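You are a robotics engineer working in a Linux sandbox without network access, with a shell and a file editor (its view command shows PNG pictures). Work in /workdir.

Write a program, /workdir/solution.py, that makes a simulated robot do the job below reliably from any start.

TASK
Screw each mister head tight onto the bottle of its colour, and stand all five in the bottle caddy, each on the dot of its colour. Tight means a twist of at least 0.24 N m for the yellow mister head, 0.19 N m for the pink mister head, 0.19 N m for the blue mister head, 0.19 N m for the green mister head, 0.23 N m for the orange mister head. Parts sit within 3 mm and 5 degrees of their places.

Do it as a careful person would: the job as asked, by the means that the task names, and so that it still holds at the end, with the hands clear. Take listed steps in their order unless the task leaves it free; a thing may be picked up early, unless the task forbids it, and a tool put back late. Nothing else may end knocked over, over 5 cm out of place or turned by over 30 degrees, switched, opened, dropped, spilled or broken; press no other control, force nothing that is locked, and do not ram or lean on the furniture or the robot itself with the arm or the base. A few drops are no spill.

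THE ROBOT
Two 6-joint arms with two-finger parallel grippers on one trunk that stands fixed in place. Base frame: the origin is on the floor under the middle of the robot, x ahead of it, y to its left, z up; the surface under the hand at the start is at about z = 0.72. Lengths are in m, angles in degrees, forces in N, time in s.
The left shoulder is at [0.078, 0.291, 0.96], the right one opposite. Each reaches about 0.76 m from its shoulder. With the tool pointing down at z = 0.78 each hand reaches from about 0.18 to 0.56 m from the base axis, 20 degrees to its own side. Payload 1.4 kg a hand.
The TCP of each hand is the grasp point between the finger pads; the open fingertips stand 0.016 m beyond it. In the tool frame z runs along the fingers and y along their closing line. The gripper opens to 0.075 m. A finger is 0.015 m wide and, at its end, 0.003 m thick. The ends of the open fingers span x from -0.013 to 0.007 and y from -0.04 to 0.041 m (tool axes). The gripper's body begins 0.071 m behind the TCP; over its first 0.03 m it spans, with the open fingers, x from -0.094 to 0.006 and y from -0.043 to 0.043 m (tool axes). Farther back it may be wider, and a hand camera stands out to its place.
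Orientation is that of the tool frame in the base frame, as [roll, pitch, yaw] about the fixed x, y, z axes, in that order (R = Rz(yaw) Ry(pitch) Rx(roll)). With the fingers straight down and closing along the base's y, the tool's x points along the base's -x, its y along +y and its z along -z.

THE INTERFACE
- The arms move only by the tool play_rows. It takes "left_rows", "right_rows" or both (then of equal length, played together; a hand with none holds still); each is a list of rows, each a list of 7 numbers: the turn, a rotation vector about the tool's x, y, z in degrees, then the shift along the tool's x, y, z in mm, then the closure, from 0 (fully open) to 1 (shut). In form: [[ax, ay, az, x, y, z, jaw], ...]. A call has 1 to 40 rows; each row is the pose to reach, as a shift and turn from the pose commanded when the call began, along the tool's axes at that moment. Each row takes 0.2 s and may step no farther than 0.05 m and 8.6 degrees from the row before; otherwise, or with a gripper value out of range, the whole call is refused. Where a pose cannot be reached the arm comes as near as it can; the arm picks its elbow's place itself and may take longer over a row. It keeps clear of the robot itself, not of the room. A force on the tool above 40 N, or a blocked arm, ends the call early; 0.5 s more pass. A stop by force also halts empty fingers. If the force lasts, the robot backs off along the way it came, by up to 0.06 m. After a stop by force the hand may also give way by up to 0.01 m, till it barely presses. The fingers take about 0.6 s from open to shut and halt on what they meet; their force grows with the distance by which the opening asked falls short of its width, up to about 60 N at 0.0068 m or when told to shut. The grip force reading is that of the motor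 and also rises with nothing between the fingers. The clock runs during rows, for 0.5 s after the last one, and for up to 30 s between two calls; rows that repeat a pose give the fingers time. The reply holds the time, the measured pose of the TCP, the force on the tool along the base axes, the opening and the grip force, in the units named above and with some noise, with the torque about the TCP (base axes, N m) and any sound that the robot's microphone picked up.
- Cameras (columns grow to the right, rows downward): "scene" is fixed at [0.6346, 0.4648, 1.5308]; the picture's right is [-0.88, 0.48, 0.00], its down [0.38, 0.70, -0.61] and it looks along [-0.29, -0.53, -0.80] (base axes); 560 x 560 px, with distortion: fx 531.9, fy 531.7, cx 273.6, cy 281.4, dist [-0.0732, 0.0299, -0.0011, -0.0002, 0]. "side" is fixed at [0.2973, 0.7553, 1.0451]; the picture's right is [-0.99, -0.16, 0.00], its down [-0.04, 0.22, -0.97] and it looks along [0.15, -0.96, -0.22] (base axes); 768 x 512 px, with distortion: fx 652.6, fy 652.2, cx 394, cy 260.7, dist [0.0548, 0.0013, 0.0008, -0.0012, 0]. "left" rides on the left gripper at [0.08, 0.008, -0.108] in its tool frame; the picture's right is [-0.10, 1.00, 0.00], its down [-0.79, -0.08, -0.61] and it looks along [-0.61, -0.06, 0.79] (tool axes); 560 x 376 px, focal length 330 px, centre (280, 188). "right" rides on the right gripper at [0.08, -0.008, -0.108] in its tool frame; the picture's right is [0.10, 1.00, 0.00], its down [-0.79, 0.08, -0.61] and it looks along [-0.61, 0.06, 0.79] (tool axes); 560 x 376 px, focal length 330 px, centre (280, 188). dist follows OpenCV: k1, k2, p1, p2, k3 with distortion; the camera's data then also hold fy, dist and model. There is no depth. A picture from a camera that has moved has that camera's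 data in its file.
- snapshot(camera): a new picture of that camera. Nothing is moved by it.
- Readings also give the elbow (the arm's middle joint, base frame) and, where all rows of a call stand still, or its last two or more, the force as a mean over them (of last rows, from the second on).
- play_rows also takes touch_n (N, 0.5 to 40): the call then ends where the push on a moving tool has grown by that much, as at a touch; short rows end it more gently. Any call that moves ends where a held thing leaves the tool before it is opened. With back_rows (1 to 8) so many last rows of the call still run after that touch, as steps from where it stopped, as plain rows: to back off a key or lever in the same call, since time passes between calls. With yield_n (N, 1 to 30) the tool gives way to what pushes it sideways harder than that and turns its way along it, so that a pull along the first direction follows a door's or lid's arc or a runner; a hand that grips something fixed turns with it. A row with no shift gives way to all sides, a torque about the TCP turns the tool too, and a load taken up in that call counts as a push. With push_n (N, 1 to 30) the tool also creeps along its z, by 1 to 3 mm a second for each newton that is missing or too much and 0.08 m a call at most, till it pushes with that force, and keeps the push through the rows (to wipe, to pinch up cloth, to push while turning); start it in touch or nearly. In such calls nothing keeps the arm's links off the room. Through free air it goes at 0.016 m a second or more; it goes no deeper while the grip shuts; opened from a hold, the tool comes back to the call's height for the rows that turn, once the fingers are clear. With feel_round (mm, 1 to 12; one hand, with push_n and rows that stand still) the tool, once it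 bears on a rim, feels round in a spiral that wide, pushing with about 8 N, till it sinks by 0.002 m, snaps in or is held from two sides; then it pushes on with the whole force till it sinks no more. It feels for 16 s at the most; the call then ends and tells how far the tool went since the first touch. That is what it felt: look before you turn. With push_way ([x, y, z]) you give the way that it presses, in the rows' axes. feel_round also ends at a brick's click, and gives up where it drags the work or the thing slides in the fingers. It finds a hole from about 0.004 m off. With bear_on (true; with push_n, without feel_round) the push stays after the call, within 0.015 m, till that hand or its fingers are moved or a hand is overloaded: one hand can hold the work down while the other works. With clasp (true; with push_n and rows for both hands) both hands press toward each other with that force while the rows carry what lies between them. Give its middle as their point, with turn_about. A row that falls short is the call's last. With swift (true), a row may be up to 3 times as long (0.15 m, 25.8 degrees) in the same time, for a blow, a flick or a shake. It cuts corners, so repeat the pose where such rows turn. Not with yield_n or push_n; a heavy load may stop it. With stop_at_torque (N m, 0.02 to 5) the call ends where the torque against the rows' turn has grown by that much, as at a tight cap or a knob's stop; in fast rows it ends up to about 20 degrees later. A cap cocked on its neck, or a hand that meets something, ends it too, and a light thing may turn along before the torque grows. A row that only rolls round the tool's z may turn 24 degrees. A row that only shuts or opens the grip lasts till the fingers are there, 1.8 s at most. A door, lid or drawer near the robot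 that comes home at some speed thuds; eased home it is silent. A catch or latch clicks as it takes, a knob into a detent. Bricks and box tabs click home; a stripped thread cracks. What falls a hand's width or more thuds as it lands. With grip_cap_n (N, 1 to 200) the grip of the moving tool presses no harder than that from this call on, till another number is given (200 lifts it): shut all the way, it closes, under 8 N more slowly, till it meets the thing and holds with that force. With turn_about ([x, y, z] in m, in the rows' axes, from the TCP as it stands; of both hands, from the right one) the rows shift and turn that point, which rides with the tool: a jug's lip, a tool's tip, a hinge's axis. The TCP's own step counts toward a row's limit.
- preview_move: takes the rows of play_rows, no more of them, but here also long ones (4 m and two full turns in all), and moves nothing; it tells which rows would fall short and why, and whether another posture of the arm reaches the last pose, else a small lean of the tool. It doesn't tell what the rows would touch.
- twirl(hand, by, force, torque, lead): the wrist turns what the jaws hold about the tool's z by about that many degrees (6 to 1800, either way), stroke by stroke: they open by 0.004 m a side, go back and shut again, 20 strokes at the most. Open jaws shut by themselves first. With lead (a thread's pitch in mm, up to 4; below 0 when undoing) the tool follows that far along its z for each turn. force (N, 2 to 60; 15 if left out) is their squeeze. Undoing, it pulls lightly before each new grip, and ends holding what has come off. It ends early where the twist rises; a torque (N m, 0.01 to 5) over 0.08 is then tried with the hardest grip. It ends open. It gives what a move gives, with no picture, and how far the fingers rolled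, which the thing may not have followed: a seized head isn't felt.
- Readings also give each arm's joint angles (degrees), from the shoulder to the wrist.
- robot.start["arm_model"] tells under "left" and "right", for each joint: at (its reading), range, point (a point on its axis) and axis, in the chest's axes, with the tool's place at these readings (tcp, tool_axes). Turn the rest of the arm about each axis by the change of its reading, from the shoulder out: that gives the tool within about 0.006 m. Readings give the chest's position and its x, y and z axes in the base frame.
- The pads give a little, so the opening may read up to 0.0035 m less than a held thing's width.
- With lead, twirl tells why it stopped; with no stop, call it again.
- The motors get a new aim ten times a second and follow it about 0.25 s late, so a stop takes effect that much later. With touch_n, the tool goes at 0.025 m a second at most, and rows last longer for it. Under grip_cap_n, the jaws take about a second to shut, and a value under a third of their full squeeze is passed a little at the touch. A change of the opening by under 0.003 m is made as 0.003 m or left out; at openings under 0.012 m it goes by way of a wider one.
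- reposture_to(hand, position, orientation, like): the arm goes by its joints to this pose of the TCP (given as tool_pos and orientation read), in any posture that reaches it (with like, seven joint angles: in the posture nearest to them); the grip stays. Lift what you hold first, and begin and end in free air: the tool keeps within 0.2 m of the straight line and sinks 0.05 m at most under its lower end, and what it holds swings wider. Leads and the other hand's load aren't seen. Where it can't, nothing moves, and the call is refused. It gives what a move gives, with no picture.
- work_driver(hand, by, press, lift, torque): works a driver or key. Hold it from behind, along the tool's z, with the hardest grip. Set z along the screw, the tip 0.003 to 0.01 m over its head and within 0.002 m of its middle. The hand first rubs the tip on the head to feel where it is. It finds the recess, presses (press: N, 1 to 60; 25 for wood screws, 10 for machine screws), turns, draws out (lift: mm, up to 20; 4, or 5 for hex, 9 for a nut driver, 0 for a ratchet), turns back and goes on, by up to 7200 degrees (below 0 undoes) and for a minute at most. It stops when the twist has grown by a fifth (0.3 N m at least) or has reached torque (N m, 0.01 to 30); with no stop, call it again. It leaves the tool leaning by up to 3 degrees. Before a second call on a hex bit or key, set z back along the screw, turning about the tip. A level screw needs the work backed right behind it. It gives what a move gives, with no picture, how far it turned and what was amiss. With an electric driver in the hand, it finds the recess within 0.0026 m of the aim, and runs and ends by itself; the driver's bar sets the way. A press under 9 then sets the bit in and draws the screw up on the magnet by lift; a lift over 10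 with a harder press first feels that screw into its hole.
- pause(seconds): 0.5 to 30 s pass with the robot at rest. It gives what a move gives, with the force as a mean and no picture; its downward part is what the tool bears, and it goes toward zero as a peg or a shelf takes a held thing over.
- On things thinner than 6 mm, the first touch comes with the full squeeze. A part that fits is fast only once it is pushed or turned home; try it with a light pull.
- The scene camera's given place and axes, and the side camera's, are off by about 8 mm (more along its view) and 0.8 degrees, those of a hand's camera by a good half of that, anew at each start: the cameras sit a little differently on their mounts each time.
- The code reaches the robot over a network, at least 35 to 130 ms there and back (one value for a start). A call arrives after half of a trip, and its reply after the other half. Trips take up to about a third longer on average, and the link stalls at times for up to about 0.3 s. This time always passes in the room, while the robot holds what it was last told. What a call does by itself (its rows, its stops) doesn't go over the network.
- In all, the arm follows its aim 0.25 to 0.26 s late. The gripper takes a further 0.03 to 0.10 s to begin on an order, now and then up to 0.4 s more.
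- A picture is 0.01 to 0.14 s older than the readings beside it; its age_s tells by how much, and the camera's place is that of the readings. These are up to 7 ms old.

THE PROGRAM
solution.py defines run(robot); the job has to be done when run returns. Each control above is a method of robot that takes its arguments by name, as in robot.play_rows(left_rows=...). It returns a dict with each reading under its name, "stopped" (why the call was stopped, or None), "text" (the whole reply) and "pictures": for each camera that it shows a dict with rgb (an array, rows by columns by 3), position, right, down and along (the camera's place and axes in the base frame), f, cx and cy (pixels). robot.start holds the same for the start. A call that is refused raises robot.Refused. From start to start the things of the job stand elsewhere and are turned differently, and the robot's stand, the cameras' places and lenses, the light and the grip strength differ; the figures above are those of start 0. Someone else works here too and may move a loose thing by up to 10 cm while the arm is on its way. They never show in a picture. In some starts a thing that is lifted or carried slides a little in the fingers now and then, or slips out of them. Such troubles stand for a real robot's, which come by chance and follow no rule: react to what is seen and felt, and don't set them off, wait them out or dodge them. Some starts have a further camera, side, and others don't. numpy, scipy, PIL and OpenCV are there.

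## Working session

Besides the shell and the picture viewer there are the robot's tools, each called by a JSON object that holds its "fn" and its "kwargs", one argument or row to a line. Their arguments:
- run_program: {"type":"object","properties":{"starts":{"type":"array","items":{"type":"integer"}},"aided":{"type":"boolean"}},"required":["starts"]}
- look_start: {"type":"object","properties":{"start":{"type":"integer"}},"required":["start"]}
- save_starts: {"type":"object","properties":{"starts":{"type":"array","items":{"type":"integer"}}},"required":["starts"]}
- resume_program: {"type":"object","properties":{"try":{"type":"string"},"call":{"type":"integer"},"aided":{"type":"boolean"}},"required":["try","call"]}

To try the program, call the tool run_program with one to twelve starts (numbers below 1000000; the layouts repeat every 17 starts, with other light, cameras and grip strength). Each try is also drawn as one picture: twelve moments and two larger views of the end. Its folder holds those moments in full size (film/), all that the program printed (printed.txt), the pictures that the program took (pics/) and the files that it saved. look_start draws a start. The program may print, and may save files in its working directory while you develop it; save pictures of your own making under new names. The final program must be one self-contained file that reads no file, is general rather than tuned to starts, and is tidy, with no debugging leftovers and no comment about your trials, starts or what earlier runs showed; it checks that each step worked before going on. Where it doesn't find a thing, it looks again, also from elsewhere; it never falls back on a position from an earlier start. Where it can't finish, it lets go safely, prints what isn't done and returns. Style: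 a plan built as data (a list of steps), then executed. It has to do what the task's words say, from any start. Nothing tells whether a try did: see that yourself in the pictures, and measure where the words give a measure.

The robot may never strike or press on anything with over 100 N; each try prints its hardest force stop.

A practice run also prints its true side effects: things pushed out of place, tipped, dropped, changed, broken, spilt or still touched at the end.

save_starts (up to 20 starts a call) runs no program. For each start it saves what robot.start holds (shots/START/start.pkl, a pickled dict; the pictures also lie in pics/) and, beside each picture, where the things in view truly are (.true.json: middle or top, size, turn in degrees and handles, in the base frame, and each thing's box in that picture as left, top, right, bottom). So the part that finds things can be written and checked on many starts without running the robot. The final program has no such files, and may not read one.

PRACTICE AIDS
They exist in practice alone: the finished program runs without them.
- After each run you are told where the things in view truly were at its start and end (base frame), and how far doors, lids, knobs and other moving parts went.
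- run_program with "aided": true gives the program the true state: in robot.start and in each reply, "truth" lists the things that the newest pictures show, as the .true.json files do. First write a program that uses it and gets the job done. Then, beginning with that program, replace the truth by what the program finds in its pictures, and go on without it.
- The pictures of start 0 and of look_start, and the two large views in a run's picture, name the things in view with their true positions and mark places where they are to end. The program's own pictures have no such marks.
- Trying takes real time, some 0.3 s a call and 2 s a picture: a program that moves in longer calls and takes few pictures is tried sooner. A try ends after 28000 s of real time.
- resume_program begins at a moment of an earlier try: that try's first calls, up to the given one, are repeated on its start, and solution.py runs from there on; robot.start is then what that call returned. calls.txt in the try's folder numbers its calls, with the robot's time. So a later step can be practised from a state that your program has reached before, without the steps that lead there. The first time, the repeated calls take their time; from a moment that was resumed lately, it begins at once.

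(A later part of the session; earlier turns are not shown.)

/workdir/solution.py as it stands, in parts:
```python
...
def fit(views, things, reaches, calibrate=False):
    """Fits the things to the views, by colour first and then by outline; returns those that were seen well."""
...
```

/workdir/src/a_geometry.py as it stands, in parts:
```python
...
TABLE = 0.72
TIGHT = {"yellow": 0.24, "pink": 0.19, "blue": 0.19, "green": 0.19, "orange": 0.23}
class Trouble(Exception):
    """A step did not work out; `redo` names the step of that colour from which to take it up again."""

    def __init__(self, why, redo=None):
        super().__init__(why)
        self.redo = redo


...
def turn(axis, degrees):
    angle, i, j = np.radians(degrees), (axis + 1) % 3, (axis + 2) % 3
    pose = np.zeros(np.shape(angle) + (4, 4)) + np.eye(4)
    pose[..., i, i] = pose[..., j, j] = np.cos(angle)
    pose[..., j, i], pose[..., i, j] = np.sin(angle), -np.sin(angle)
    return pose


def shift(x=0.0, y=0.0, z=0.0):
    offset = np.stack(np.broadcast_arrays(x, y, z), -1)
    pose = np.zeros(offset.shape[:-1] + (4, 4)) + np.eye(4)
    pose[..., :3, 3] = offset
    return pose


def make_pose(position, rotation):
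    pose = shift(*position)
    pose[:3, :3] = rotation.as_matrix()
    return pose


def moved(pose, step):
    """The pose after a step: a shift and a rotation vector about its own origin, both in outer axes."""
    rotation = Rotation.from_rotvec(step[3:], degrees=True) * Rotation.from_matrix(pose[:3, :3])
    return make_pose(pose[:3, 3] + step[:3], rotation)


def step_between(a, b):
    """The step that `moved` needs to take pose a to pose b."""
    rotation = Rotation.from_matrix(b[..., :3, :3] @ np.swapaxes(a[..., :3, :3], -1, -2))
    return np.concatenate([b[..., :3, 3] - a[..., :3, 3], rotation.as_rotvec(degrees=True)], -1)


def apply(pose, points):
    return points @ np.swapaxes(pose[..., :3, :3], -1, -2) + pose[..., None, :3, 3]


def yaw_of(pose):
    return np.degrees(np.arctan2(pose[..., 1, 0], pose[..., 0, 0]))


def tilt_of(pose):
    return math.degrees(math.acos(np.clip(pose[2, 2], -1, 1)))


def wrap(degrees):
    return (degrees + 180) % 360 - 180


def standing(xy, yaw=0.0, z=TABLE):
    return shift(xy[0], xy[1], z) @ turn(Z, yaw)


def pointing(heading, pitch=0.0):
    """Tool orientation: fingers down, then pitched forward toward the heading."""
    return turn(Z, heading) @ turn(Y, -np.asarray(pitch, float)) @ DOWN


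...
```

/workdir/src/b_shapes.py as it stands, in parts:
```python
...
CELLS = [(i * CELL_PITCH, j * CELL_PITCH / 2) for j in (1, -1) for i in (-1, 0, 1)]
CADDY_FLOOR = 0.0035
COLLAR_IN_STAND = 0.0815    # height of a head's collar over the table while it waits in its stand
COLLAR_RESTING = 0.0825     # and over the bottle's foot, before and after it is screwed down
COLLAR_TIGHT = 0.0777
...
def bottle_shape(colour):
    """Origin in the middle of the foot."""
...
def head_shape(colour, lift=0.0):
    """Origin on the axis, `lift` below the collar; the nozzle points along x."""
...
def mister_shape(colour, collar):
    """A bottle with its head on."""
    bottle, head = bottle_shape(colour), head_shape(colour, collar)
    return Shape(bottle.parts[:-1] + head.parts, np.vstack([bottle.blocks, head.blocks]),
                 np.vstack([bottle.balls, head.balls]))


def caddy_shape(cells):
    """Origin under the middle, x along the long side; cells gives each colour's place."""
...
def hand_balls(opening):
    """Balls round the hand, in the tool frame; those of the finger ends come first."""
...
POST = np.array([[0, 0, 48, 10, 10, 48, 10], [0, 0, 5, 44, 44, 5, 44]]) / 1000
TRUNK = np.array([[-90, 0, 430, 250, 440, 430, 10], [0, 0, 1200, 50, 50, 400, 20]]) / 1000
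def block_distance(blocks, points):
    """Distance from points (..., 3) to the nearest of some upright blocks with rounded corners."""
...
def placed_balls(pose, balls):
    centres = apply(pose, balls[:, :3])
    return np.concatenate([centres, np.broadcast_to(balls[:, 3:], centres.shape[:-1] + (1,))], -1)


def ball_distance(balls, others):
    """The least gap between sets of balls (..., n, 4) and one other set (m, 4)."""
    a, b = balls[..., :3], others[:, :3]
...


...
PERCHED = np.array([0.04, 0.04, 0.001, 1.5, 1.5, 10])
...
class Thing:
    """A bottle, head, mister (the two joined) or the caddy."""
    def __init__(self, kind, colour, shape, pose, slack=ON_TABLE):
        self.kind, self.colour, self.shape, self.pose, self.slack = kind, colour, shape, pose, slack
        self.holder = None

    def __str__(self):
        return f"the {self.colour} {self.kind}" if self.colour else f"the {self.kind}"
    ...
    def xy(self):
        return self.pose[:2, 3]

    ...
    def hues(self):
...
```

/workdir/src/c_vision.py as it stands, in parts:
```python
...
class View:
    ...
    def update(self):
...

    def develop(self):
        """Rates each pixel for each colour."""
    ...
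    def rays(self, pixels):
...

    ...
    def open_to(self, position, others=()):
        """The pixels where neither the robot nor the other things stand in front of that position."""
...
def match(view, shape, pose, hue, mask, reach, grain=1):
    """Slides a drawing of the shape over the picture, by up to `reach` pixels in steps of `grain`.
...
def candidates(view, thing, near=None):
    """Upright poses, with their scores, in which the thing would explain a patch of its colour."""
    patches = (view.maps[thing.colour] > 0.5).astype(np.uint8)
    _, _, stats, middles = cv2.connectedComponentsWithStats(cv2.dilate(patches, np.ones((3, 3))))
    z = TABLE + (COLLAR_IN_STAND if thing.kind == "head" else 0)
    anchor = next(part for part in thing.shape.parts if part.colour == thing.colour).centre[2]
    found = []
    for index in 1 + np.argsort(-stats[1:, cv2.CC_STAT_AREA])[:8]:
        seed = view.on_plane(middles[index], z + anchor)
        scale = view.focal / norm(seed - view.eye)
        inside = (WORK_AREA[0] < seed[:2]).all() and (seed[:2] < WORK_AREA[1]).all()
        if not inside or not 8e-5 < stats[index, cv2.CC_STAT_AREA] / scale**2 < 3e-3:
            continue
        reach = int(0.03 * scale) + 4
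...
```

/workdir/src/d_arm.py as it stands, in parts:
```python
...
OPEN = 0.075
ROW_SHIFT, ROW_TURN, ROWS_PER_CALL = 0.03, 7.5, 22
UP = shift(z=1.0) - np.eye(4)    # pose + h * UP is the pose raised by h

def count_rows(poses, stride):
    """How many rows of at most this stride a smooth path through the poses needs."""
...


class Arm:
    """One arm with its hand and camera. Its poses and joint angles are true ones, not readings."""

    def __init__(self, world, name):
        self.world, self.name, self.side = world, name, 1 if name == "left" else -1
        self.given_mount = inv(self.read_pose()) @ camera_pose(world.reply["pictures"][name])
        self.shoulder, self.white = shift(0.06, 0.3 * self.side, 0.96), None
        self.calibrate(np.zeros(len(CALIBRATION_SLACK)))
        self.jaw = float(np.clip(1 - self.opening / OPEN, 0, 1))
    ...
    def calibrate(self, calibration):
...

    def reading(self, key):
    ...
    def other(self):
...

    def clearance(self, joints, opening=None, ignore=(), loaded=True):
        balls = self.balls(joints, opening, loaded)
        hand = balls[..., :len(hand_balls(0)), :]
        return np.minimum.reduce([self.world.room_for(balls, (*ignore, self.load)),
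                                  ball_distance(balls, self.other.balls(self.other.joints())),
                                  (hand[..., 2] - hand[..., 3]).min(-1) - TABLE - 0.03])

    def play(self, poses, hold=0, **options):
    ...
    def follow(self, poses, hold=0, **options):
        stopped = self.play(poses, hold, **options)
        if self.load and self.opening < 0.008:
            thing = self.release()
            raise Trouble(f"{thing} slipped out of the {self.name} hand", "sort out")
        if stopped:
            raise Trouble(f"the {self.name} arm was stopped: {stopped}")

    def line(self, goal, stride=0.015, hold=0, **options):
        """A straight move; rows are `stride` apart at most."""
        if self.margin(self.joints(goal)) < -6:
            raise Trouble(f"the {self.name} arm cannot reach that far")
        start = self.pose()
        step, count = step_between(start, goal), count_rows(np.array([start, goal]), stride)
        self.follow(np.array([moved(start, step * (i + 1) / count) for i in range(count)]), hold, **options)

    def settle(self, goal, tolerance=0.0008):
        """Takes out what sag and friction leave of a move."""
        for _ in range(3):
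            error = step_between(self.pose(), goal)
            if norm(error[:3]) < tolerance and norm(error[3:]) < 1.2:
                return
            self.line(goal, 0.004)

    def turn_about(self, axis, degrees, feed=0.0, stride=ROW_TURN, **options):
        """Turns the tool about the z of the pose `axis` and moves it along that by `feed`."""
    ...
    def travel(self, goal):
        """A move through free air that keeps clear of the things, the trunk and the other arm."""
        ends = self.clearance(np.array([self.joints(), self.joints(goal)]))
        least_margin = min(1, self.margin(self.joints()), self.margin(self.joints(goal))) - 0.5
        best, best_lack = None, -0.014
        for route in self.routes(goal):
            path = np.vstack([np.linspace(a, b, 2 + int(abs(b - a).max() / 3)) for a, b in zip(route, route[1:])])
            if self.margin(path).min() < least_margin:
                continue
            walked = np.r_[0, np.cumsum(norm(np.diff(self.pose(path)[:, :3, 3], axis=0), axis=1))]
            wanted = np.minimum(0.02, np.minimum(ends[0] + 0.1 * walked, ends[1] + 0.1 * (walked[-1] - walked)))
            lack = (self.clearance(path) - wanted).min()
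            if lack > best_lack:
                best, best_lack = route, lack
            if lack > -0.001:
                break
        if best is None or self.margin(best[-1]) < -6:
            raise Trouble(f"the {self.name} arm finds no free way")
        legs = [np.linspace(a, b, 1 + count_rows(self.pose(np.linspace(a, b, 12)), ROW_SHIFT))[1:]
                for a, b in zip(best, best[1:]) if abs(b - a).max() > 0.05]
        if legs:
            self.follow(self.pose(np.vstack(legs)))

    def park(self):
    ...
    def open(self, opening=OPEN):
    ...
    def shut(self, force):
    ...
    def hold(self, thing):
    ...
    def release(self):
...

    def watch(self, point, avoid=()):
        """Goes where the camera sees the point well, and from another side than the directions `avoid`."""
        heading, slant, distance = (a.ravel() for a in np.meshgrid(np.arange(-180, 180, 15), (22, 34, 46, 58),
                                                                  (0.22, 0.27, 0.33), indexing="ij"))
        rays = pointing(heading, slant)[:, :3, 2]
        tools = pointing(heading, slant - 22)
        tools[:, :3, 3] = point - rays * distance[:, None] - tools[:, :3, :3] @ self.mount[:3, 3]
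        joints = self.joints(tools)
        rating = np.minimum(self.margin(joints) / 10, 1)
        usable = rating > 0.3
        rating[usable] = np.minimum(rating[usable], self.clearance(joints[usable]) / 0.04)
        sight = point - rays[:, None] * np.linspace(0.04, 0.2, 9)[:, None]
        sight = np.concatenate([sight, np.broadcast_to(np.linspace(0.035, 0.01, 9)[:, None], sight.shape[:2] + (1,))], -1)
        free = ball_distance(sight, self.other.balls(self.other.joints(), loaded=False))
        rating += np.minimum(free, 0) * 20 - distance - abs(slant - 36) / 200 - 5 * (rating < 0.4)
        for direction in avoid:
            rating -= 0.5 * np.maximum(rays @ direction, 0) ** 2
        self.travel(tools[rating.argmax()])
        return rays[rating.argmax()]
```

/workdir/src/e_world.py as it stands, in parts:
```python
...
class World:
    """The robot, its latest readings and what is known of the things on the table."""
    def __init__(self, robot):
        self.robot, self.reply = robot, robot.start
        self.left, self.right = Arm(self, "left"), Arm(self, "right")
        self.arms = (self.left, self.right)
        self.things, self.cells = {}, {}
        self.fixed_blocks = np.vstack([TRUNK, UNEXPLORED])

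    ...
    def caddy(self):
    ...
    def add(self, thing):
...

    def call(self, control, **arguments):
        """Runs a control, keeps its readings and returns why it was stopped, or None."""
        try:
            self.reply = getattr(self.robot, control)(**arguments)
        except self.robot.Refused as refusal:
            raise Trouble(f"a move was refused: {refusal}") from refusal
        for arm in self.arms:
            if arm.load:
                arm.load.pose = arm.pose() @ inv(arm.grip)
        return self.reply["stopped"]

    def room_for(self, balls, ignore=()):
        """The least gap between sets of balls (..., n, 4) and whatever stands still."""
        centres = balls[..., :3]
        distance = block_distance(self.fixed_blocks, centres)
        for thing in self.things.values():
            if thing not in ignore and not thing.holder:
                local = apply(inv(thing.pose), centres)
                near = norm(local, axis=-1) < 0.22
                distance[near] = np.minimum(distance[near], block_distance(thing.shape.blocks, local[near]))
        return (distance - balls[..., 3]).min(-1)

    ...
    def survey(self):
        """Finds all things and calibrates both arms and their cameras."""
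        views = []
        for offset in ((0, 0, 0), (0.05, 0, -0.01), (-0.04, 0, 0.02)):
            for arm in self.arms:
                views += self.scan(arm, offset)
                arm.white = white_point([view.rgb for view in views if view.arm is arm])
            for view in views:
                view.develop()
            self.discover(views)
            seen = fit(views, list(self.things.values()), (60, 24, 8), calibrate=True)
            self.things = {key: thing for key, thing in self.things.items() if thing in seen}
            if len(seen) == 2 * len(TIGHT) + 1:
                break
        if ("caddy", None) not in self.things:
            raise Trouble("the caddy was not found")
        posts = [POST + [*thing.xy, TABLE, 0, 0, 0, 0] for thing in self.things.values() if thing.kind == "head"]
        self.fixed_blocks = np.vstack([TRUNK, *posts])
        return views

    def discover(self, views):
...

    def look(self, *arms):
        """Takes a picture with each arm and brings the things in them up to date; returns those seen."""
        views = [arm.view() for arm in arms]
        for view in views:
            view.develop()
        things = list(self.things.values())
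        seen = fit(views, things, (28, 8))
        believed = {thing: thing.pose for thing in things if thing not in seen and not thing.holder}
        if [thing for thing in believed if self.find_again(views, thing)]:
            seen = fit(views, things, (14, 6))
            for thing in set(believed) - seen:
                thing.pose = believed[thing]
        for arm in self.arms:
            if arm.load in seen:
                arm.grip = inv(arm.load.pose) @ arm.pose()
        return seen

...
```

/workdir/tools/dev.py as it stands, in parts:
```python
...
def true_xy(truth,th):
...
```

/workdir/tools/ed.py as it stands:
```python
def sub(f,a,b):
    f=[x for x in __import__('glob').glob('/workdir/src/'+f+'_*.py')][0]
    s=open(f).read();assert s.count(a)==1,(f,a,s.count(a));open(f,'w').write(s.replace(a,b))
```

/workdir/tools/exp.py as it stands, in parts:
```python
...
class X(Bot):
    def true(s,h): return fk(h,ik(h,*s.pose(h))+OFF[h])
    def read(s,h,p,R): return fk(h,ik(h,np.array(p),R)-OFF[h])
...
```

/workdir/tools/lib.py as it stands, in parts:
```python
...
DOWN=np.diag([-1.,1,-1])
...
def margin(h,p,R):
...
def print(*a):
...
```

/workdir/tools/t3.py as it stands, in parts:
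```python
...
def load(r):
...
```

```bash
cd /workdir; python - <<'E'
exec(open('/workdir/tools/ed.py').read())
sub('a','''    """A step did not work out; `redo` names the step of that colour from which to take it up again."""

    def __init__(self, why, redo=None):
        super().__init__(why)
        self.redo = redo
''','''    """A step did not work out."""
''')
sub('b','''        self.holder = None

''','''        self.holder, self.turned, self.tight = None, 0.0, False

''')
sub('d','''    def clearance(self, joints, opening=None, ignore=(), loaded=True):
        balls = self.balls(joints, opening, loaded)
        hand = balls[..., :len(hand_balls(0)), :]
        return np.minimum.reduce([self.world.room_for(balls, (*ignore, self.load)),
                                  ball_distance(balls, self.other.balls(self.other.joints())),
                                  (hand[..., 2] - hand[..., 3]).min(-1) - TABLE - 0.03])
''','''    def clearance(self, joints):
        """The least gap between the arm with its load and everything else."""
        balls = self.balls(joints)
        return np.minimum(self.world.room_for(balls), ball_distance(balls, self.other.balls(self.other.joints())))

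    def strain(self, tools, opening, ignore):
        """A cost for tool poses: about 1 at a joint's limit or where the hand all but touches something."""
        joints = self.joints(tools)
        cost = np.exp(np.minimum(-self.margin(joints) / 4, 5))
        within = cost < 3
        cost[within] += crowding(self.world.room_for(self.balls(joints[within], opening, loaded=False), ignore))
        return cost
''')
sub('d','''class Arm:''','''def crowding(gap):
    return np.exp(np.minimum(-gap / 0.004, 5))


class Arm:''')
sub('d','''            raise Trouble(f"{thing} slipped out of the {self.name} hand", "sort out")''','''            raise Trouble(f"{thing} slipped out of the {self.name} hand")''')
sub('d','''    def line(self, goal, stride=0.015, hold=0, **options):
        """A straight move; rows are `stride` apart at most."""
        if self.margin(self.joints(goal)) < -6:
            raise Trouble(f"the {self.name} arm cannot reach that far")
        start = self.pose()
        step, count = step_between(start, goal), count_rows(np.array([start, goal]), stride)
        self.follow(np.array([moved(start, step * (i + 1) / count) for i in range(count)]), hold, **options)

    def settle(self, goal, tolerance=0.0008):
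        """Takes out what sag and friction leave of a move."""
        for _ in range(3):
            error = step_between(self.pose(), goal)
            if norm(error[:3]) < tolerance and norm(error[3:]) < 1.2:
                return
            self.line(goal, 0.004)
''','''    def line(self, *goals, stride=0.015, **options):
        """Straight moves from goal to goal; rows are `stride` apart at most."""
        if self.margin(self.joints(np.array(goals))).min() < -6:
            raise Trouble(f"the {self.name} arm cannot reach that far")
        poses = []
        for start, goal in itertools.pairwise([self.pose(), *goals]):
            step, count = step_between(start, goal), count_rows(np.array([start, goal]), stride)
            poses += [moved(start, step * (i + 1) / count) for i in range(count)]
        self.follow(np.array(poses), 1, **options)

    def settle(self, goal, tolerance=0.0008):
        """Takes out what sag and friction leave of a move."""
        for _ in range(3):
            error = step_between(self.pose(), goal)
            if norm(error[:3]) < tolerance and norm(error[3:]) < 1.2:
                return
            self.line(goal, stride=0.004)
''')
sub('d','''            self.follow(self.pose(np.vstack(legs)))''','''            self.follow(self.pose(np.vstack(legs)), 1)''')
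sub('d','''    def watch(self, point, avoid=()):
        """Goes where the camera sees the point well, and from another side than the directions `avoid`."""''','''    def watch(self, point, avoid=(), ignore=()):
        """Goes where the camera sees the point well, and from another side than the directions `avoid`."""''')
sub('d','''        sight = point - rays[:, None] * np.linspace(0.04, 0.2, 9)[:, None]
        sight = np.concatenate([sight, np.broadcast_to(np.linspace(0.035, 0.01, 9)[:, None], sight.shape[:2] + (1,))], -1)
        free = ball_distance(sight, self.other.balls(self.other.joints(), loaded=False))
''','''        sight = placed_balls(shift(*point) @ pointing(heading, slant), SIGHT_LINE)
        free = np.minimum(ball_distance(sight, self.other.balls(self.other.joints(), loaded=False)),
                          self.world.room_for(sight, ignore))
''')
sub('d','''UP = shift(z=1.0)''','''SIGHT_LINE = np.linspace([0, 0, -0.06, 0.03], [0, 0, -0.2, 0.01], 8)
UP = shift(z=1.0)''')
sub('e','''        distance = block_distance(self.fixed_blocks, centres)
''','''        distance = np.minimum(block_distance(self.fixed_blocks, centres), centres[..., 2] - TABLE)
''')
sub('e','''        return (distance - balls[..., 3]).min(-1)''','''        return (distance - balls[..., 3]).min(-1, initial=1)''')
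s=open('src/e_world.py').read()
s=s[:s.index('    def look(self, *arms):')]+'''    def look(self, *arms, wanted=()):
        """Takes a picture with each arm and brings the things in them up to date; returns those seen."""
        views = [arm.view() for arm in arms]
        for view in views:
            view.develop()
        things = list(self.things.values())
        seen = fit(views, things, (28, 8))
        missed = {thing: thing.pose for thing in things if thing not in seen and not thing.holder
                  and (thing in wanted or any(self.in_plain_view(view, thing) for view in views))}
        if [thing for thing in missed if self.find_again(views, thing)]:
            seen = fit(views, things, (14, 6))
            for thing in set(missed) - seen:
                thing.pose = missed[thing]
        for arm in self.arms:
            if arm.load in seen:
                arm.grip = inv(arm.load.pose) @ arm.pose()
        return seen

    def in_plain_view(self, view, thing):
        mask = view.open_to(thing.pose[:3, 3], [other for other in self.things.values() if other is not thing])
        return match(view, thing.shape, thing.pose, thing.hues[0], mask, 0)[0] is not None

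    def find_again(self, views, thing):
        """Searches the views for a thing that is not where it was, and moves it there if it is found."""
        if thing.kind == "caddy":
            return False
        found = [c for view in views for c in candidates(view, thing, near=thing.xy)]
        score, pose = max(found, key=lambda c: c[0], default=(0, None))
        if score > 0.62:
            thing.pose = pose
        return score > 0.62

    def search(self, thing):
        """Looks for a thing from several sides with the free hands."""
        tried = []
        for arm in sorted(self.arms, key=lambda arm: -arm.side * thing.xy[1]) * 3:
            if not arm.load:
                arm.other.park()
                arm.open()
                tried.append(arm.watch(thing.pose[:3, 3] + [0, 0, 0.03], tried, [thing]))
                if thing in self.look(arm, wanted=[thing]):
                    return
        raise Trouble(f"{thing} was not found")
'''
open('src/e_world.py','w').write(s)
sub('c','''    anchor = next(part for part in thing.shape.parts if part.colour == thing.colour).centre[2]''','''    anchor = next(part for part in thing.shape.parts if part.colour == thing.colour).centre[2]''')
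E
cat > src/f_carry.py <<'E'
# ---------------------------------------------------------------- picking and placing

# Height of the grip on the thing, the opening before it, the squeeze, the width it should find, the first lift.
Grasp = namedtuple("Grasp", "height opening force width lift")
GRASPS = {"bottle": Grasp(0.08, 0.06, 40, 0.031, 0.045),
          "head": Grasp(0.0405, 0.037, 60, 0.018, 0.09),
          "mister": Grasp(COLLAR_TIGHT + 0.0405, 0.037, 60, 0.018, 0.045)}
BACK_OFF = 0.06
TOO_COSTLY = 6

Carry = namedtuple("Carry", "cost arm grip source twist goal")


def grips_on(thing, pitches):
    """Poses of the tool in the thing's frame, and a small cost for each."""
    headings = np.arange(0, 360, 20) if thing.kind == "bottle" else (0, 180)
    heading, pitch = (a.ravel() for a in np.meshgrid(headings, pitches))
    height = GRASPS[thing.kind].height - (0.0001 * abs(pitch) if thing.kind == "bottle" else 0)
    return shift(z=height) @ pointing(heading, pitch), 0.005 * abs(pitch)


def visit_costs(arm, thing, poses, grips, twists=(0,)):
    """What it costs to lift the thing from each pose, or to set it down there: [pose, grip, twist]."""
    grasp, shares = GRASPS[thing.kind], np.array([0.3, 0.65, 1])
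    raised = poses[:, None, None] @ shift(z=grasp.lift * shares) @ turn(Z, np.outer(twists, shares))
    carried = arm.strain(raised[:, None] @ grips[:, None, None], grasp.width, [thing]).max(-1)
    backed_off = (poses[:, None] @ grips)[:, :, None] @ shift(z=[0, -BACK_OFF / 2, -BACK_OFF])
    empty = arm.strain(backed_off, grasp.opening, [thing]).max(-1)
    nozzle = thing.shape.balls[thing.shape.balls[:, 0] > 0.022]
    swing = crowding(arm.world.room_for(placed_balls(raised, nozzle), [thing])).max(-1)
    return carried + empty[..., None] + swing[:, None] + 0.002 * np.abs(twists)


def plan_carry(arms, thing, goals, goal_costs=0.0, sources=None, source_costs=0.0, pitches=(0, 15, 30, 45, -15)):
    """The best arm and grip to take the thing from one of the sources to one of the goals.

    Without sources it starts from where it is, and in the grip it is in if it is held.
    """
    held = sources is None and thing.holder
    sources = thing.pose[None] if sources is None else sources
    twists = (0, 25, -25, 50, -50, 75, -75) if thing.kind == "head" else (0,)
    carries = []
    for arm in [thing.holder] if held else [arm for arm in arms if arm.load in (None, thing)]:
        grips, costs = (arm.grip[None], np.zeros(1)) if held else grips_on(thing, pitches)
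        picks = np.zeros((1, 1, 1)) if held else visit_costs(arm, thing, sources, grips, twists)
        picks = picks + np.reshape(source_costs, (-1, 1, 1)) + costs[:, None]
        best = np.argsort(picks.min((0, 2)))[:16]
        picks, grips = picks[:, best], grips[best]
        places = visit_costs(arm, thing, goals, grips)[..., 0] + np.reshape(goal_costs, (-1, 1))
        totals = picks.min((0, 2)) + places.min(0)
        k = totals.argmin()
        source, twist = np.unravel_index(picks[:, k].argmin(), (len(picks), picks.shape[2]))
        carries.append(Carry(totals[k], arm, grips[k], sources[source], twists[twist], goals[places[:, k].argmin()]))
    return min(carries, key=lambda carry: carry.cost, default=Carry(math.inf, *[None] * 5))


def has_moved(thing, before):
    turned = 0 if thing.kind == "bottle" else abs(wrap(yaw_of(thing.pose) - yaw_of(before)))
    return norm(thing.xy - before[:2, 3]) > 0.012 or turned > 15


def grasp(world, thing, plan):
    """Looks at the thing from close by and shuts a hand on it; plan() gives the carry, which is returned."""
    for _ in range(5):
        carry, before = plan(), thing.pose
        if carry.cost > TOO_COSTLY:
            raise Trouble(f"no way to carry {thing} was found")
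        if thing.holder:
            return carry
        arm, how = carry.arm, GRASPS[thing.kind]
        arm.other.park()
        arm.travel(thing.pose @ carry.grip @ shift(z=-BACK_OFF))
        arm.open(how.opening)
        if thing not in world.look(arm, wanted=[thing]):
            world.search(thing)
        elif not has_moved(thing, before):
            goal = thing.pose @ carry.grip
            arm.line(goal @ shift(z=-0.04), goal, stride=0.01)
            arm.settle(goal, 0.0015)
            arm.shut(how.force)
            if abs(arm.opening - how.width) < 0.004:
                arm.hold(thing)
                return carry
            arm.open(max(how.opening, min(OPEN, arm.opening + 0.01)))
            arm.line(goal @ shift(z=-BACK_OFF))
    raise Trouble(f"{thing} could not be grasped")


def pick_up(world, thing, plan):
    """Grasps and lifts the thing, unless it is held already."""
    held = thing.holder
    carry = grasp(world, thing, plan)
    if not held:
        lifted = thing.pose @ shift(z=GRASPS[thing.kind].lift) @ turn(Z, carry.twist)
        carry.arm.line(lifted @ carry.arm.grip, stride=0.012)
    return carry


def hover(arm, goal):
    arm.other.park()
    arm.travel((goal + GRASPS[arm.load.kind].lift * UP) @ arm.grip)


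def lower(arm, goal):
    """Sets the load down on the goal, which is just below it."""
    arm.line((goal + 0.003 * UP) @ arm.grip, stride=0.01)
    arm.settle((goal + 0.003 * UP) @ arm.grip, 0.0012)
    arm.line((goal - 0.0005 * UP) @ arm.grip, stride=0.002)


def let_go(arm, height):
    """Opens the hand and backs away from a load that stands at this height."""
    thing = arm.release()
    thing.pose = standing(thing.xy, yaw_of(thing.pose), height)
    arm.open(GRASPS[thing.kind].opening)
    arm.line(arm.pose() @ shift(z=-BACK_OFF), stride=0.012)


def set_down(world, arm, goal):
    """Stands the load on the table and sees that it stays standing."""
    thing = arm.load
    hover(arm, goal)
    world.look(arm)
    lower(arm, goal)
    let_go(arm, TABLE)
    if thing not in world.look(arm, wanted=[thing]):
        world.search(thing)


def line_up(world, arm, support, goal, heights):
    """Lowers the load toward goal(), a pose on the support, and at each height corrects it by both cameras."""
    thing, before = arm.load, support.pose
    tried = [(arm.pose() @ arm.mount)[:3, 2]]
    tried.append(arm.other.watch(goal()[:3, 3] + [0, 0, 0.04], tried, [support]))
    for height in heights:
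        for _ in range(4):
            arm.line((goal() + height * UP) @ arm.grip, stride=0.01)
            arm.settle((goal() + height * UP) @ arm.grip)
            seen = world.look(arm, arm.other, wanted=[support])
            if has_moved(support, before):
                raise Trouble(f"{support} has been moved")
            error = step_between(thing.pose, goal() + height * UP)
            if not seen >= {thing, support}:
                tried.append(arm.other.watch(goal()[:3, 3] + [0, 0, 0.04], tried, [support]))
            elif norm(error[:2]) < 0.002 and norm(error[3:5]) < 2.5:
                break
        else:
            raise Trouble(f"{thing} could not be lined up with {support}")


E
cat > src/g_job.py <<'E'
# ---------------------------------------------------------------- the job

THREAD_PITCH = 0.004
STROKE = np.arange(140, -51, -10)    # headings of the right hand while it turns a head on the table
THREAD_HOLDS = 170                   # turn after which a bottle can be lifted by its head
ALL_YAWS = np.arange(-180, 180, 15)

# Where a mister is tightened: tilted so that the left hand holds it from the side and the right has a long stroke.
IN_AIR = make_pose([0.388, -0.054, 0.975], Rotation.from_rotvec([31, -35, 0], degrees=True)) @ shift(z=-0.037)
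AIR_STROKE = np.arange(136, -65, -5)
SIDE_GRIP = shift(z=0.019) @ pointing(-94, 90)
SPARE_TORQUE = 0.25


def spot_costs(world, thing, spots):
    """What it costs to screw a head on at each of these places."""
    ignore = [thing, world.things.get(("head", thing.colour))]
    height = COLLAR_RESTING + GRASPS["head"].height
    tools = standing(spots.T)[:, None] @ shift(z=height) @ pointing(STROKE[::3])
    footprint = np.c_[spots, np.full((len(spots), 2), (TABLE + 0.06, 0.03))][:, None]
    return (world.right.strain(tools, GRASPS["head"].opening, ignore).max(-1)
            + crowding(world.room_for(footprint - [0, 0, 0.03, 0.03], [thing]) - 0.042))


def work_spot(world, thing):
    """A free place on the table, no nearer to its edge than the things stood."""
    spots = np.array(list(itertools.product(world.near_edge + np.arange(0, 0.2, 0.01), np.arange(-0.1, 0.12, 0.01))))
    return spots[(spot_costs(world, thing, spots) + 0.3 * abs(spots[:, 1])).argmin()]


def survey(world, _):
    world.survey()


def bring_bottle(world, colour):
    bottle = world.things.get(("bottle", colour))
    if ("mister", colour) in world.things or world.seated(colour):
        return
    if not bottle.holder and spot_costs(world, bottle, bottle.xy[None])[0] < 0.5:
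        return
    carry = pick_up(world, bottle, lambda: plan_carry(world.arms, bottle, standing(work_spot(world, bottle), ALL_YAWS)))
    set_down(world, carry.arm, carry.goal)


def seat_head(world, colour):
    if ("mister", colour) in world.things or world.seated(colour):
        return
    bottle, head = world.things["bottle", colour], world.things["head", colour]
    yaws = STROKE[0] - np.arange(0, 360, 15)
    short_stroke = 0.4 * ((STROKE[0] - yaws) % 180 > 20)

    def seat(yaw):
        return standing(bottle.xy, yaw, TABLE + COLLAR_RESTING)

    carry = pick_up(world, head, lambda: plan_carry([world.right], head, seat(yaws), short_stroke))
    arm, yaw = carry.arm, yaw_of(carry.goal)
    hover(arm, seat(yaw))
    line_up(world, arm, bottle, lambda: seat(yaw), (0.085, 0.015))
    lower(arm, seat(yaw) - 0.001 * UP)
    world.look(arm, arm.other)
    if not world.seated(colour):
        raise Trouble(f"{head} does not sit on its bottle")


def stroke_plan(world, head):
    """The upright grip on a seated head that leaves the right hand the longest stroke."""
    grips, _ = grips_on(head, [0])
    grip = min(grips, key=lambda grip: (STROKE[0] + 8 - yaw_of(head.pose @ grip @ DOWN)) % 360)
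    cost = world.right.strain(head.pose @ grip @ shift(z=[0, -BACK_OFF]), GRASPS["head"].opening, [head]).max()
    return Carry(cost, world.right, grip, head.pose, 0, head.pose)


def start_thread(world, colour):
    """Turns the head while pressing it down; the bottle stays behind by its friction on the table."""
    if ("mister", colour) in world.things:
        return
    bottle, head, arm = world.things["bottle", colour], world.things["head", colour], world.right
    arm.other.park()
    for _ in range(4):
        heading = yaw_of(arm.pose() @ DOWN)
        if head.holder and (tilt_of(arm.pose() @ DOWN) > 6 or heading < STROKE[-1] + 30):
            let_go(arm, head.pose[2, 3])
        grasp(world, head, lambda: stroke_plan(world, head))
        degrees = min(yaw_of(arm.pose() @ DOWN) - STROKE[-1], THREAD_HOLDS + 30 - head.turned)
        if degrees > 5:
            arm.follow(np.array([arm.pose()] * 3), push_n=10)
            arm.turn_about(standing(head.xy), -degrees, push_n=10)
            head.turned += degrees
        if head.turned >= THREAD_HOLDS:
            break
    arm.line(arm.pose() + 0.025 * UP, stride=0.008)
    bottle.pose = standing(head.xy)
    raised = head.pose @ shift(z=-COLLAR_RESTING + 0.0015)
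    view = arm.view()
    view.develop()
    came, stayed = (match(view, bottle.shape, pose, colour, view.open_to(pose[:3, 3], [head]), 5)[0] or 0
                    for pose in (raised, bottle.pose))
    print("   lift check", came, stayed)
    if came < max(stayed, 0.4):
        head.turned = 0
        lower(arm, standing(bottle.xy, yaw_of(head.pose), TABLE + COLLAR_RESTING))
        raise Trouble(f"the thread of {head} has not caught")
    del world.things["bottle", colour], world.things["head", colour]
    mister = world.add(Thing("mister", colour, mister_shape(colour, COLLAR_RESTING - 0.0015), raised))
    mister.turned = arm.release().turned
    arm.hold(mister)


def twist_felt(world, mister):
    """The lesser of the torques about the mister's axis that the two hands feel."""
    axis = mister.pose[:3, 2]
    return min(axis @ world.right.reading("moment"), -axis @ world.left.reading("moment"))


def tighten(world, colour):
    mister, left, right = world.things["mister", colour], world.left, world.right
    if mister.tight:
        return
    pick_up(world, mister, lambda: plan_carry([right], mister, mister.pose[None], pitches=[0]))
    left.park()
    left.open()
    for stroke in range(4):
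        flip = yaw_of(right.grip @ DOWN)
        tools = IN_AIR @ turn(Z, AIR_STROKE - flip) @ right.grip
        tools = tools[right.margin(right.joints(tools)) > 3]
        if stroke == 0:
            right.travel(tools[0])
            left.travel(IN_AIR @ SIDE_GRIP @ shift(z=-0.07))
        else:
            back = yaw_of(inv(mister.pose) @ tools[0] @ inv(right.grip)) % 360
            right.turn_about(mister.pose, back, stride=15)
            right.line(tools[0])
        if mister not in world.look(left, right):
            raise Trouble(f"{mister} is not seen in the hand")
        goal = mister.pose @ turn(Z, -yaw_of(inv(IN_AIR) @ mister.pose)) @ SIDE_GRIP
        left.line(goal, stride=0.012)
        left.settle(goal, 0.0015)
        left.shut(60)
        if abs(left.opening - 0.054) > 0.006:
            raise Trouble(f"the left hand missed {mister}")
        degrees, before = 5 * (len(tools) - 1) - 15, mister.pose
        stopped = right.turn_about(mister.pose, -degrees, -THREAD_PITCH * degrees / 360, stop_at_torque=0.35)
        mister.turned += -yaw_of(inv(before) @ mister.pose) % 360
        print("   stroke", mister.turned, twist_felt(world, mister))
        for _ in range(16 if stopped else 0):
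            right.turn_about(mister.pose, -3, hold=2)
            print("   proof", mister.pose[:3, 2] @ right.reading("moment"), mister.pose[:3, 2] @ left.reading("moment"))
            mister.tight = twist_felt(world, mister) > TIGHT[colour] + SPARE_TORQUE
            if mister.tight or right.margin(right.joints()) < 1:
                break
        left.open()
        left.line(left.pose() @ shift(z=-0.07))
        if mister.tight:
            break
    else:
        raise Trouble(f"{mister} does not come tight")
    head = mister.pose @ shift(z=COLLAR_RESTING - 0.0015)
    mister.shape, mister.pose = mister_shape(colour, COLLAR_TIGHT), head @ shift(z=-COLLAR_TIGHT)
    right.hold(mister)
    left.park()


def dot(world, colour, yaw=0.0):
    return standing(apply(world.caddy.pose, np.array([[*world.cells[colour], 0]]))[0], yaw, TABLE + CADDY_FLOOR)


def off_dot(world, mister):
    return norm(mister.xy - dot(world, mister.colour)[:2, 3])


def stand_in_caddy(world, colour):
    mister = world.things["mister", colour]
    if not mister.holder and off_dot(world, mister) < 0.0022:
        return
    others = np.array([dot(world, other)[:2, 3] for other in TIGHT if other != colour])

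    def plan(**options):
        goals = dot(world, colour, ALL_YAWS)
        nozzles = (goals @ shift(x=0.045))[:, None, :2, 3]
        in_the_way = crowding(norm(nozzles - others, axis=2).min(1) - 0.04)
        return plan_carry(world.arms, mister, goals, in_the_way, **options)

    if mister.holder and plan().cost > 0.6:
        spots = standing(work_spot(world, mister), ALL_YAWS)
        regrasp = plan(sources=spots, source_costs=visit_costs(mister.holder, mister, spots, mister.holder.grip[None]))
        if regrasp.cost < plan().cost:
            set_down(world, mister.holder, regrasp.source)
    carry = pick_up(world, mister, plan)
    arm, yaw = carry.arm, yaw_of(carry.goal)
    hover(arm, carry.goal)
    line_up(world, arm, world.caddy, lambda: dot(world, colour, yaw), (0.045, 0.005))
    lower(arm, dot(world, colour, yaw))
    let_go(arm, TABLE + CADDY_FLOOR)
    if mister not in world.look(arm, arm.other):
        world.search(mister)
    print("   off dot", off_dot(world, mister))
    if off_dot(world, mister) >= 0.0022:
        raise Trouble(f"{mister} stands {1000 * off_dot(world, mister):.1f} mm off its dot")


Step = namedtuple("Step", "action colour")
PLAN = [Step(survey, None)] + [Step(action, colour) for colour in TIGHT
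                               for action in (bring_bottle, seat_head, start_thread, tighten, stand_in_caddy)]


def run(robot):
    world = World(robot)
    for step in PLAN:
        step.action(world, step.colour)
    for arm in world.arms:
        arm.park()
E
python - <<'E'
exec(open('/workdir/tools/ed.py').read())
sub('e','''        self.fixed_blocks = np.vstack([TRUNK, *posts])
        return views
''','''        self.fixed_blocks = np.vstack([TRUNK, *posts])
        self.near_edge = min(thing.xy[0] for thing in self.things.values()) - 0.005
''')
sub('e','''        self.things, self.cells = {}, {}
''','''        self.things, self.cells, self.near_edge = {}, {}, None
''')
sub('e','''    def call(self, control''','''    def seated(self, colour):
        """Whether the head of that colour sits on its bottle's neck."""
        offset = (inv(self.things["bottle", colour].pose) @ self.things["head", colour].pose)[:3, 3]
        return norm(offset[:2]) < 0.006 and offset[2] < COLLAR_RESTING + 0.004

    def call(self, control''')
E
cat runs/011_start0/out.txt | sed -n 5,14p | cut -c1-200; grep -n "def Rz\|^DOWN" tools/lib.py
```

```text
8 grip 109.7 | l [399.9 -45.9 958.4] q6 -62.5 F [0.18, -0.26, 0.29] M [0.01 0.05 0.  ] w 0.0531 60.2 | r [ 340.6  -95.8 1026.8] q6 -14.0 F [0.2, 0.24, -0.07] M [-0.02  0.09 -0.01] w 0.0182 59.9
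        H [0.361, -0.078, 0.985] 56.0 47 B [0.38, -0.059, 0.978] 136.0 47
9 turn 111.2 | l [398.6 -46.2 958.1] q6 -62.2 F [1.39, -0.55, 0.7] M [ 0.35  0.   -0.05] w 0.0531 59.7 | r [ 341.2  -96.9 1026.6] q6 -12.3 F [-0.91, 0.53, -0.23] M [-0.05  0.04 -0.38] w 0.0182 60.5
        H [0.36, -0.078, 0.985] 54.0 47 B [0.379, -0.059, 0.978] 136.0 47
      
10 turn 112.5 | l [397.3 -45.7 957.1] q6 -61.9 F [1.93, -0.38, 0.78] M [ 0.54 -0.07 -0.16] w 0.0531 60.3 | r [ 340.9  -96.9 1026.3] q6 -8.7 F [-2.53, -0.34, -1.74] M [-0.04  0.01 -0.55] w 0.0182 59.5
        H [0.359, -0.077, 0.985] 48.0 47 B [0.378, -0.058, 0.977] 136.0 47
      
11 turn 113.9 | l [395.  -45.4 955.7] q6 -62.3 F [1.82, -0.7, 0.42] M [ 0.59 -0.04 -0.05] w 0.0525 55.1 | r [ 339.1  -96.6 1025.3] q6 -4.9 F [-0.78, 0.97, -0.01] M [-0.09  0.06 -0.63] w 0.0182 60.0
        H [0.356, -0.075, 0.984] 41.0 47 B [0.375, -0.057, 0.976] 133.0 47
7:def Rz(a): return rv([0,0,a])
9:DOWN=np.diag([-1.,1,-1])
```

```bash
cd /workdir; cat > tools/fake3.py <<'E'
exec(open('/workdir/tools/dev.py').read())
import builtins,traceback
V='-v' in sys.argv
def print(*a):
    if V: builtins.print(*a)
class Fake:
    class Refused(Exception): pass
    def __init__(s,k):
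        s.start=pickle.load(open(f'/workdir/shots/{k}/start.pkl','rb'));s.r=dict(s.start);s.n=0;s.rows=0;s.truth={};s.tw=0
        for f in glob.glob(f'/workdir/shots/{k}/pics/*.true.json'): s.truth.update({t['name']:t for t in json.load(open(f))['things']})
    def play_rows(s,**k):
        s.r=dict(s.r);s.n+=1;s.r['stopped']=None
        for h in('left','right'):
            if h+'_rows' in k:
                rows=np.array(k[h+'_rows'],float);assert len(rows)<=40;s.rows+=len(rows)
                Rs=Rotation.from_rotvec(np.vstack([[0,0,0],rows[:,:3]]),degrees=True);d=(Rs[:-1].inv()*Rs[1:]).as_rotvec(degrees=True)
                assert norm(d,axis=1).max()<8.6,d
                assert norm(np.diff(np.vstack([[0,0,0],rows[:,3:6]]),axis=0),axis=1).max()<50
                w=rows[-1];R=Rotation.from_euler('xyz',s.r[h+'_orientation'],degrees=True)
                s.r[h+'_tool_pos']=list(np.array(s.r[h+'_tool_pos'])+R.apply(w[3:6])/1000);s.r[h+'_orientation']=list((R*Rotation.from_rotvec(np.radians(w[:3]))).as_euler('xyz',degrees=True))
                s.r[h+'_gripper_width']=.075*(1-w[6])
                if w[6]==1:
                    a=getattr(s.w,h);t=min((t for t in s.w.things.values() if t.kind!='caddy'),key=lambda t:norm((t.pose@shift(z=GRASPS[t.kind].height))[:3,3]-a.pose()[:3,3]))
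                    s.r[h+'_gripper_width']=.054 if t.holder is a.other else GRASPS[t.kind].width
        if 'stop_at_torque' in k:
            s.tw+=1
            if s.tw%3==0: s.r['stopped']='torque'
        return s.r
def look(s,*arms,wanted=()): s.robot.pics=getattr(s.robot,'pics',0)+len(arms);return set(s.things.values())
World.look=look
class FV:
    def develop(s): pass
    def open_to(s,*a): pass
Arm.view=lambda s:FV()
match=lambda view,shape,pose,*a:(pose[2,3],)
twist_felt=lambda *a:1
def survey_(w):
    w.cells={'green':CELLS[3],'orange':CELLS[5],'yellow':CELLS[0],'pink':CELLS[1],'blue':CELLS[2]}
    for th in [Thing('caddy',None,caddy_shape(w.cells),None)]+[t for c in TIGHT for t in(Thing('bottle',c,bottle_shape(c),None),Thing('head',c,head_shape(c),None,PERCHED))]:
        xy,yaw=true_xy(w.robot.truth,th);assert np.isfinite(xy).all(),str(th);th.pose=standing(xy,yaw,TABLE+COLLAR_IN_STAND*(th.kind=='head'));w.add(th)
    w.fixed_blocks=np.vstack([TRUNK,*[POST+[*t.xy,TABLE,0,0,0,0] for t in w.things.values() if t.kind=='head']]);w.near_edge=min(t.xy[0] for t in w.things.values())-.005
    g=np.random.default_rng(w.robot.k)
    for a in w.arms:
        c=np.zeros(18);c[3:6]=g.uniform(-5,5,3);c[12]=.0039*c[3];a.calibrate(c)
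World.survey=survey_
_pu=pick_up
def pick_up(w,th,plan):
    held=th.holder;c=_pu(w,th,plan);T=c.goal@c.grip@DOWN
    LOG.append(f'{th.kind[0]}{c.arm.name[0].upper()}{"*" if held else ""}{tilt_of(T):.0f}/{c.twist}:{c.cost:.1f}');print(th,LOG[-1],c.goal[:2,3],yaw_of(c.goal),yaw_of(T));return c
_fo=Arm.follow
def follow(s,poses,*a,**k):
    q=s.joints(poses);m=s.margin(q).min();c=s.clearance(q).min() if sys._getframe(1).f_code.co_name=='travel' else 1
    if m<1 or c<.001: LOG.append(f'[{sys._getframe(2).f_code.co_name} m{m:.0f} c{c*1000:.0f}]')
    _fo(s,poses,*a,**k)
Arm.follow=follow
for k in [int(a) for a in sys.argv[1:] if a!='-v']:
    f=Fake(k);f.k=k;w=World(f);f.w=w;LOG=[];t0=time.time()
    try:
        for st in PLAN:
            if st.action is bring_bottle: LOG.append('\n    ')
            st.action(w,st.colour)
    except Exception as e: LOG.append(traceback.format_exc()[-600:])
    builtins.print(k,'calls',f.n,'rows',f.rows,'pics',getattr(f,'pics',0),'cpu',round(time.time()-t0),*LOG)
E
timeout 300 python tools/fake3.py 0 -v
```

```text
the yellow bottle bL0/0:0.0 [ 0.252 -0.   ] -75.0 25.0
the yellow head hR0/0:0.2 [ 0.252 -0.   ] 140.0 -40.00000000000002
   lift check 0.7449999999999998 0.72
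the yellow mister mR*0/0:0.0 [0.252 0.   ] -50.0 -50.0
   stroke 374.99999999999994 1
0 calls 45 rows 348 pics 13 cpu 2 
     bL0/0:0.0 hR0/0:0.2 mR*0/0:0.0 ts)
                 ~~~~~~~~~~~~~~~~~~~~~~~~~~~~^^^^^^^^^^^^^
  File "/workdir/tools/fake3.py", line 17, in play_rows
    assert norm(d,axis=1).max()<8.6,d
           ^^^^^^^^^^^^^^^^^^^^^^^^
AssertionError: [[  0.0637  -0.0266 -14.2743]
 [  0.1054  -0.0178 -14.2992]
 [  0.1364   0.0073 -14.3202]
 [  0.1524   0.0418 -14.337 ]
 [  0.152    0.0785 -14.349 ]
 [  0.1366   0.111  -14.3559]
 [  0.1094   0.1342 -14.3571]
 [  0.075    0.1444 -14.3524]
 [  0.0389   0.1398 -14.3414]
 [  0.0071   0.1203 -14.324 ]
 [ -0.0142   0.0879 -14.3005]
 [ -0.0194   0.0474 -14.2711]
 [ -0.0044   0.0061 -14.2367]]
```

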